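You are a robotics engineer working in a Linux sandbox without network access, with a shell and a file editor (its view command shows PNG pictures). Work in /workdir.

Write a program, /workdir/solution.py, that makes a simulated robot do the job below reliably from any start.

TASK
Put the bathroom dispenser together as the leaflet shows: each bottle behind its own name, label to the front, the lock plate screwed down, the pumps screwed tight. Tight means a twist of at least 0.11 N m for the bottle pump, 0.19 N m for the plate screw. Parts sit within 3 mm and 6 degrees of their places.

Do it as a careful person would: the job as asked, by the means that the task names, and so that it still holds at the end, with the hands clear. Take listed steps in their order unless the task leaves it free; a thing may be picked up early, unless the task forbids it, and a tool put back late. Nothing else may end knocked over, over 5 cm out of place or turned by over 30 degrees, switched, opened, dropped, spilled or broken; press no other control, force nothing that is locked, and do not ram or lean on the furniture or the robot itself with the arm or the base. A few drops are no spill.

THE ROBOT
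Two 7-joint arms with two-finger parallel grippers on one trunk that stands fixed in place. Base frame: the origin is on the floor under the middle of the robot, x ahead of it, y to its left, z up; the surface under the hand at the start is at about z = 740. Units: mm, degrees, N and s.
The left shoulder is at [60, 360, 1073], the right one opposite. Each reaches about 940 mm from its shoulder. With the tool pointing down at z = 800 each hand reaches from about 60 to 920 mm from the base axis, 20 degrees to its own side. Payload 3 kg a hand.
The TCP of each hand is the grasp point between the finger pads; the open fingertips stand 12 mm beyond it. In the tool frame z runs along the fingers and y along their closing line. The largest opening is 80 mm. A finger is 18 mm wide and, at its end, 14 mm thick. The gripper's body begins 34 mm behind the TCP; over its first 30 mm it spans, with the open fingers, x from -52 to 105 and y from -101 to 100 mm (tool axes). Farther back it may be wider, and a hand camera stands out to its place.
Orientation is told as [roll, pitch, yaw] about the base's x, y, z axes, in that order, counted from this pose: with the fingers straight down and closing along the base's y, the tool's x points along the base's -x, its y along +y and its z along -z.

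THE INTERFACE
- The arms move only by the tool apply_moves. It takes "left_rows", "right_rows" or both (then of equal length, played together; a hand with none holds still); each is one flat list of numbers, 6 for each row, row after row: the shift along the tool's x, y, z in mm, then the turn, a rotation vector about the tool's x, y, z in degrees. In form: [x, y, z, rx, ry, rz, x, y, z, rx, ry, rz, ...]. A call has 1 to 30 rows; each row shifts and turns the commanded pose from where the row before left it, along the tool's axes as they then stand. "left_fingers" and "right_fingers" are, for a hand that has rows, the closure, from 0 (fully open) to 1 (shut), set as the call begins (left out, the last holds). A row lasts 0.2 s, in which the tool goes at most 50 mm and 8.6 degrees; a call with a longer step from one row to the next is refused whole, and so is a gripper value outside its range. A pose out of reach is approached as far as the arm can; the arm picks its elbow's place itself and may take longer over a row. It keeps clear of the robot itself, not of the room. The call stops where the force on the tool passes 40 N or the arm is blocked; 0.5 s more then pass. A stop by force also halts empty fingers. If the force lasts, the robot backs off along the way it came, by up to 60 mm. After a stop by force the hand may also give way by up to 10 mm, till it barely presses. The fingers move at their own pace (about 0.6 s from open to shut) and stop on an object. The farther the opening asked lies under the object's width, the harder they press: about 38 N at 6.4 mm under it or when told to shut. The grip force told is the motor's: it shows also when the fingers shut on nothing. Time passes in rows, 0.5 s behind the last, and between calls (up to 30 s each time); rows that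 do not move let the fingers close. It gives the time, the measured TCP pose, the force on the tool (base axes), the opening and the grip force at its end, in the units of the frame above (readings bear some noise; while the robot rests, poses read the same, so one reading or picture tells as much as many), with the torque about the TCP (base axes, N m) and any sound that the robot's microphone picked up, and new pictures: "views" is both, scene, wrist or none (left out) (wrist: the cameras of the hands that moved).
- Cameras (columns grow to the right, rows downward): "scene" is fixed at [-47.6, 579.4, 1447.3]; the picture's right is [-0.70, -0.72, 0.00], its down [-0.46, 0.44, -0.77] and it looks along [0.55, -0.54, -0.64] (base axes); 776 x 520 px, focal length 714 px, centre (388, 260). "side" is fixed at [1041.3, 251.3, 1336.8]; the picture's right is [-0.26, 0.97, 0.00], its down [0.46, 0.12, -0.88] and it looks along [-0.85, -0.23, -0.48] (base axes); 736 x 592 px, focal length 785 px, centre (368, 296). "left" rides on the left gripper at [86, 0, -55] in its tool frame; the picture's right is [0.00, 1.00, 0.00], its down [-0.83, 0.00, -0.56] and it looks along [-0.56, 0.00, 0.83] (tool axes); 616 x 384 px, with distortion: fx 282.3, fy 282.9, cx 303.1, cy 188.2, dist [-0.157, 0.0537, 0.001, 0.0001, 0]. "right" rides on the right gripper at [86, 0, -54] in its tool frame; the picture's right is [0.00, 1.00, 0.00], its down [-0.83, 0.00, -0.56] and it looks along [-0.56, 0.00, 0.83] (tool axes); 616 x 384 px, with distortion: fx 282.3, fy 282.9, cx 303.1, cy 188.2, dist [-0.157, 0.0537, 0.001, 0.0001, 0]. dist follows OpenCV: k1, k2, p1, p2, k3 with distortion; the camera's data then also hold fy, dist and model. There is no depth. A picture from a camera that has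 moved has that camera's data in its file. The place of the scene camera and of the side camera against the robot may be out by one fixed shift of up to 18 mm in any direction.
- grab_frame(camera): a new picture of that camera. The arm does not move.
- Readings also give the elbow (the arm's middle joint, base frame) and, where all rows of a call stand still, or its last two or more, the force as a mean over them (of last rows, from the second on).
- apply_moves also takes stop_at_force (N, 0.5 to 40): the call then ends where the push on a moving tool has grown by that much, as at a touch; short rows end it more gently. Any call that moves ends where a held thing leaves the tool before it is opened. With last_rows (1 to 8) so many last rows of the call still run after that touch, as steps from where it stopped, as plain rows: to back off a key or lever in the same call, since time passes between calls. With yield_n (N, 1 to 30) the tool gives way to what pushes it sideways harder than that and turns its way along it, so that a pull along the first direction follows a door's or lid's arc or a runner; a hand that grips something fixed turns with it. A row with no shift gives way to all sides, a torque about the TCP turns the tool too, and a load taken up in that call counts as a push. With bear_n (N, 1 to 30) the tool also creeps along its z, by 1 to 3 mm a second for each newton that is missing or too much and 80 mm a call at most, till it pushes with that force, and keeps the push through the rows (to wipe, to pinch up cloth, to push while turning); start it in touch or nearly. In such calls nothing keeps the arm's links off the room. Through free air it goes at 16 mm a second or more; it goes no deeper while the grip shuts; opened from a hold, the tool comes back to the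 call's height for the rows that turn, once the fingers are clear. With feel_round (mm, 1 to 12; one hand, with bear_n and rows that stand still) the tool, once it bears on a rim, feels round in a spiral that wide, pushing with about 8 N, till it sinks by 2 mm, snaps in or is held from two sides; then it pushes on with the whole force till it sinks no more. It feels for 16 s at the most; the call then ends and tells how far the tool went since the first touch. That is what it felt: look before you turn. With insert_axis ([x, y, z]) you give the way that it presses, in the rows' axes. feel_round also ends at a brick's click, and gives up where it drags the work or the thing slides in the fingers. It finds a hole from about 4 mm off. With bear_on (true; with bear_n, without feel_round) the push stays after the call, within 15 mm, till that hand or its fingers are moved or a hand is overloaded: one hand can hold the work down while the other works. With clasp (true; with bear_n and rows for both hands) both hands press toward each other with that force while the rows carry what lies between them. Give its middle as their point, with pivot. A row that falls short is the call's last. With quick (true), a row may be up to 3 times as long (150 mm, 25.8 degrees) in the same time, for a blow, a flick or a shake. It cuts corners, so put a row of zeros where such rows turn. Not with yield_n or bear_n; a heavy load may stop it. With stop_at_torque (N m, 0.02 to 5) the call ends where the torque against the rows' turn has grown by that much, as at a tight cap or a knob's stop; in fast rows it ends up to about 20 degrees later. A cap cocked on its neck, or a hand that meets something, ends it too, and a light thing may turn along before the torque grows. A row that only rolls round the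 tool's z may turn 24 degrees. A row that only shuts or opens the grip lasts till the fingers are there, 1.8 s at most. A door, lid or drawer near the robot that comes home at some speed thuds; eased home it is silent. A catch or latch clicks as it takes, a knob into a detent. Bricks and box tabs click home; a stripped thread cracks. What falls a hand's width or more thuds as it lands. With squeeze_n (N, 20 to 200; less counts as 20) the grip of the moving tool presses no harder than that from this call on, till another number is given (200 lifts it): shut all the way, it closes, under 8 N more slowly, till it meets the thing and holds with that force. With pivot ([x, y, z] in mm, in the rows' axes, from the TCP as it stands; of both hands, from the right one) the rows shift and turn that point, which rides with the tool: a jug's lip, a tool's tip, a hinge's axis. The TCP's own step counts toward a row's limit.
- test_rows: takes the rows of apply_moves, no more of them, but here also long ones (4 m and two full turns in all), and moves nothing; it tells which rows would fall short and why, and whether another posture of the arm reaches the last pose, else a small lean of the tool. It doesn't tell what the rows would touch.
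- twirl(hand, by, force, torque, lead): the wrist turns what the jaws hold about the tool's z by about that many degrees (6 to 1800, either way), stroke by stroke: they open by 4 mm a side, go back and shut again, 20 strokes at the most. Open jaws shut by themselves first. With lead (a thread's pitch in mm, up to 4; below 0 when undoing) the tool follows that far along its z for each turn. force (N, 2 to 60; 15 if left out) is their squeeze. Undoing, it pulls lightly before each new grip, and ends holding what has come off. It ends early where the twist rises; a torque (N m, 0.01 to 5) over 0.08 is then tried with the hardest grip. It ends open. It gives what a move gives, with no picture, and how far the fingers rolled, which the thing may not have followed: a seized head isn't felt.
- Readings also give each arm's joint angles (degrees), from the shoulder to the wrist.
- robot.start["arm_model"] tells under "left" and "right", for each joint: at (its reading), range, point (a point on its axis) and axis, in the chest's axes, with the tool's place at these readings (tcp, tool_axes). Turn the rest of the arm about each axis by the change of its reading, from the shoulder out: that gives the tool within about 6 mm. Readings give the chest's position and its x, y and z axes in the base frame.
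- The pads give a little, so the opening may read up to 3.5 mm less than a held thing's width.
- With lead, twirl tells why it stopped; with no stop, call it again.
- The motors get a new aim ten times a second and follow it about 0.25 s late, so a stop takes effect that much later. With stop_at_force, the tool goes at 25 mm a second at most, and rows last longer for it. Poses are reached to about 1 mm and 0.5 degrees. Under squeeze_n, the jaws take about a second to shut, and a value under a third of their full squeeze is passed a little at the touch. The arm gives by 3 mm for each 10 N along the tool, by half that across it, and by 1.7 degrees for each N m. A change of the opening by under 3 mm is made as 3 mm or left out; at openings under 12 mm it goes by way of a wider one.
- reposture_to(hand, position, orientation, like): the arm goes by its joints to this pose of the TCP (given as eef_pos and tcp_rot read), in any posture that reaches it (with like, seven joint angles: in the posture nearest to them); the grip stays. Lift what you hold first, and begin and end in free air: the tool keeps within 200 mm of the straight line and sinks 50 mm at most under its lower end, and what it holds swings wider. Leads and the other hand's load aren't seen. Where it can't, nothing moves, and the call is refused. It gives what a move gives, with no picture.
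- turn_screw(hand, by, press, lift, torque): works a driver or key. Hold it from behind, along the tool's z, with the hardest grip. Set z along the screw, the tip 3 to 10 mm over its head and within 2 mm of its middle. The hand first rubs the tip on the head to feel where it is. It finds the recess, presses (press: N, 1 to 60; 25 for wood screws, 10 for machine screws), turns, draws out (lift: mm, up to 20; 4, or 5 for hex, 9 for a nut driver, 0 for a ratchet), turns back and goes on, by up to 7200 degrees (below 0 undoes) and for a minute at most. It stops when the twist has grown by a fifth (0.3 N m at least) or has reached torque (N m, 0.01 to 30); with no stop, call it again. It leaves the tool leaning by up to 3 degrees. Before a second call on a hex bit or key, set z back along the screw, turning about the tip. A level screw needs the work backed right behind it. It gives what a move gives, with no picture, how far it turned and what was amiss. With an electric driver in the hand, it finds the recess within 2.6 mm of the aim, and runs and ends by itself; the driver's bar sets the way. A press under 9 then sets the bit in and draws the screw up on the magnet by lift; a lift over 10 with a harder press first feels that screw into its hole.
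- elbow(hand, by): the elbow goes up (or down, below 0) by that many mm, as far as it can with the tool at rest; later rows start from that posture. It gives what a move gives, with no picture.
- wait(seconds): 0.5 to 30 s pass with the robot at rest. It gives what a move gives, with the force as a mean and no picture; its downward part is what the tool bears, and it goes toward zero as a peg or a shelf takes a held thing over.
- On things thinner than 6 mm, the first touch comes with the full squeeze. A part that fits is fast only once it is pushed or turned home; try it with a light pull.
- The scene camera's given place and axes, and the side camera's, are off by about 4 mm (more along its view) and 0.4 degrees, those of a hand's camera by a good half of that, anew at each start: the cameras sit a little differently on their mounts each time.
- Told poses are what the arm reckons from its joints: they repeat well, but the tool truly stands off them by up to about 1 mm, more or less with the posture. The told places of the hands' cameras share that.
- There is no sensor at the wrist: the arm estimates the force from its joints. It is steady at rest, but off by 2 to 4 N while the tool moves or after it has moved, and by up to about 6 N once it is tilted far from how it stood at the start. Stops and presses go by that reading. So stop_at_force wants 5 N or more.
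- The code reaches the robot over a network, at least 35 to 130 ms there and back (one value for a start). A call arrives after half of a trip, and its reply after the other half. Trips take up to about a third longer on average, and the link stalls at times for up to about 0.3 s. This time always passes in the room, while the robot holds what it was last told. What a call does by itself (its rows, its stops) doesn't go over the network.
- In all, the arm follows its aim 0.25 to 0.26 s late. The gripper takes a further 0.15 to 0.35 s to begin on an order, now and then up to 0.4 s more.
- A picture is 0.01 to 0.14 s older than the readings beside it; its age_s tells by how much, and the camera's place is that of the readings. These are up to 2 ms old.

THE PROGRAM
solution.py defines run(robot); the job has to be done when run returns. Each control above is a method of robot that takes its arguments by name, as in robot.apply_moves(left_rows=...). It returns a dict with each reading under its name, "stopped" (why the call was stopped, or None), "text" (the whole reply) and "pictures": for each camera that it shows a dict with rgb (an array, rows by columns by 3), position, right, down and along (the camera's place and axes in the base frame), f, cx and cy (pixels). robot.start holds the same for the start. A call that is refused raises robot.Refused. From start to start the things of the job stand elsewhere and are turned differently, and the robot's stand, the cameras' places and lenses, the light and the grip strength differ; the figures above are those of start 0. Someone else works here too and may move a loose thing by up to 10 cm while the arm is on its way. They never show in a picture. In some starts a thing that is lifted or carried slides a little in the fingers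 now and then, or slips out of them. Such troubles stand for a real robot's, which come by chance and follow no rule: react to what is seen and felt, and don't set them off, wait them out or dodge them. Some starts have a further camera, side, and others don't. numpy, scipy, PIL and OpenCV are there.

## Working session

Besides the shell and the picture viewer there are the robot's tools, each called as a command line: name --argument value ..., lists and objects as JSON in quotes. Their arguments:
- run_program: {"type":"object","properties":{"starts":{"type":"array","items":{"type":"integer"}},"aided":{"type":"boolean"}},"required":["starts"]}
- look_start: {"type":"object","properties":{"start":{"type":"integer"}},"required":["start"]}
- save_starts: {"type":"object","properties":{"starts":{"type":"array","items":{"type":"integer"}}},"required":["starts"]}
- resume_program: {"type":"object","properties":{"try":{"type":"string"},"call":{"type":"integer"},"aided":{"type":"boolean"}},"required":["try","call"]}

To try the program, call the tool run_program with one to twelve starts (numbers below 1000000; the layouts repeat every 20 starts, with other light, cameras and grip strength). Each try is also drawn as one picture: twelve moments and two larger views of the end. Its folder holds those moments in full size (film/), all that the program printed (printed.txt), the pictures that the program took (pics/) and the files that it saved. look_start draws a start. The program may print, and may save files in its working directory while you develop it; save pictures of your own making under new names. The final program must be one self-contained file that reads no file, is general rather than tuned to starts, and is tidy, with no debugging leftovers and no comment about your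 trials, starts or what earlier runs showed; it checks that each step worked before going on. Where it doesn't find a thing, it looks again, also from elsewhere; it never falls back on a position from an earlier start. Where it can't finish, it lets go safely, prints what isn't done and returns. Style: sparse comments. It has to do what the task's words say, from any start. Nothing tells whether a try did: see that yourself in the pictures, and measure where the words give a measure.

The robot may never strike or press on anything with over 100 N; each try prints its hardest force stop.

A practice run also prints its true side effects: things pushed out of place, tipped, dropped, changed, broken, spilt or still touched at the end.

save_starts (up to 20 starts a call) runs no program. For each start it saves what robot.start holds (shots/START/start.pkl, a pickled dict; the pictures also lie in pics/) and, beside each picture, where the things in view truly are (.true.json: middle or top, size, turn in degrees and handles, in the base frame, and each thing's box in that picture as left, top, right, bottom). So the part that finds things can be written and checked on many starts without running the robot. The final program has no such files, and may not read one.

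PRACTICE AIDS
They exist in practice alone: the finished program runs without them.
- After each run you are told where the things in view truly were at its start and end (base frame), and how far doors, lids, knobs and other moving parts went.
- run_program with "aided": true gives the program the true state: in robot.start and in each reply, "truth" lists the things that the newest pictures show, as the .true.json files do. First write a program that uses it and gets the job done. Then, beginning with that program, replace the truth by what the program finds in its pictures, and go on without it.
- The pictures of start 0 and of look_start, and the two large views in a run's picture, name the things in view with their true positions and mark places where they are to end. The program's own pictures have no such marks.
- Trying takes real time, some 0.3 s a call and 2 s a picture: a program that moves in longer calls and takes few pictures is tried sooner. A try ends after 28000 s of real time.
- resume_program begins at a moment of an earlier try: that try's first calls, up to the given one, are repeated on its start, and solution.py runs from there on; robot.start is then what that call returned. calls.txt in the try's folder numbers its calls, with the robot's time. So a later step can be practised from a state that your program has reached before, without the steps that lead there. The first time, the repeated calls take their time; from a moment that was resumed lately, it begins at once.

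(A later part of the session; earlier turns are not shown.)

resume_program --try "081_start167" --call 1

```text
start 167: the program ran to its end; ended at 92 s after 39 calls; force stops 0; side effects: none; picture: runs/082_start167/film.png
truly, at the start (base frame, mm): shampoo dispenser bottle middle [353.0, 200.0, 817.0], turned -90.0 degrees; shower gel dispenser bottle middle [498.0, 190.0, 817.0], turned -90.0 degrees; lotion dispenser bottle middle [418.0, 105.0, 817.0], turned -90.0 degrees; lock plate middle [408.0, -100.0, 764.0], turned -90.0 degrees; bottle pump middle [351.0, -305.0, 823.0], turned -90.0 degrees; bottle pump middle [404.0, -345.0, 764.0], turned 59.0 degrees; bottle pump middle [481.0, -325.0, 823.0], turned -90.0 degrees; plate screw middle [328.0, 45.0, 762.0], turned -90.0 degrees; plate screw middle [328.0, -15.0, 762.0], turned -90.0 degrees; dispenser leaflet middle [684.0, -82.0, 873.0], turned -91.0 degrees; cross screwdriver middle [328.0, -160.0, 765.0], turned -90.0 degrees; dispenser holder middle [513.0, -100.0, 811.0], turned -90.0 degrees; dispenser job board middle [428.0, -100.0, 800.0], turned -90.0 degrees
truly, at the end (base frame, mm): shampoo dispenser bottle middle [353.0, 200.0, 817.0], turned -90.0 degrees; shower gel dispenser bottle middle [498.0, 190.0, 817.0], turned -90.0 degrees; lotion dispenser bottle middle [418.0, 105.0, 817.0], turned -90.0 degrees; lock plate middle [408.0, -100.0, 764.0], turned -90.0 degrees; bottle pump middle [351.0, -305.0, 823.0], turned -90.0 degrees; bottle pump middle [404.0, -345.0, 764.0], turned 59.0 degrees; bottle pump middle [481.0, -325.0, 823.0], turned -90.0 degrees; plate screw middle [328.0, 45.0, 762.0], turned -90.0 degrees; plate screw middle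 [328.0, -15.0, 762.0], turned -90.0 degrees; dispenser job board middle [428.0, -100.0, 800.0], turned -90.0 degrees; dispenser holder middle [513.0, -100.0, 811.0], turned -90.0 degrees; cross screwdriver middle [328.0, -160.0, 765.0], turned -90.0 degrees; dispenser leaflet middle [684.0, -82.0, 873.0], turned -91.0 degrees
-- find_board floor 750.0 [('right', [0.0, 0.0, 0.0, 0.0, 0.0, 0.0]), ('left', [0.0, 0.0, 0.0, 0.0, 0.0, 0.0])]
   board [425.9 -96.6 750. ] -0.1
   holder [511.9 -96.1 750. ] -0.2
   lock plate [406.1 -95.5 762. ] -0.1
-- calibrate floor 749.2 [('right', [-4.63, -1.15, 4.33, -0.22, 0.12, -0.37]), ('left', [0.0, 0.0, 0.0, 0.0, 0.0, 0.0])]
   board [428.  -99.6 749.2] 0.2
   holder [512.9 -99.2 749.2] 0.2
   lock plate [ 408.  -100.1  761.2] 0.2
-- calibrate floor 749.5 [('right', [-4.63, -1.15, 4.33, -0.22, 0.12, -0.37]), ('left', [0.53, 1.93, 1.66, 0.12, 0.04, 0.37])]
   board [423.2 -99.5 749.5] -0.3
   holder [508.3 -99.8 749.5] -0.4
   lock plate [403.3 -99.5 761.5] -0.3
-- read_tags floor 749.5 [('right', [-4.63, -1.15, 4.33, -0.22, 0.12, -0.37]), ('left', [0.53, 1.93, 1.66, 0.12, 0.04, 0.37])]
   board [423.2 -99.5 749.5] -0.3
   holder [508.3 -99.8 749.5] -0.4
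   lock plate [403.3 -99.5 761.5] -0.3
   lotion bottle [418.5 108.7 749.5] 90.0
{'shampoo bottle': 70.0, 'shower gel bottle': 0.0, 'lotion bottle': -70.0}
```

```bash
cd /workdir; cp dev/final_v2_tested.py solution.py; cmp solution.py dev/final_v2.py && echo restored
```

```text
restored
```

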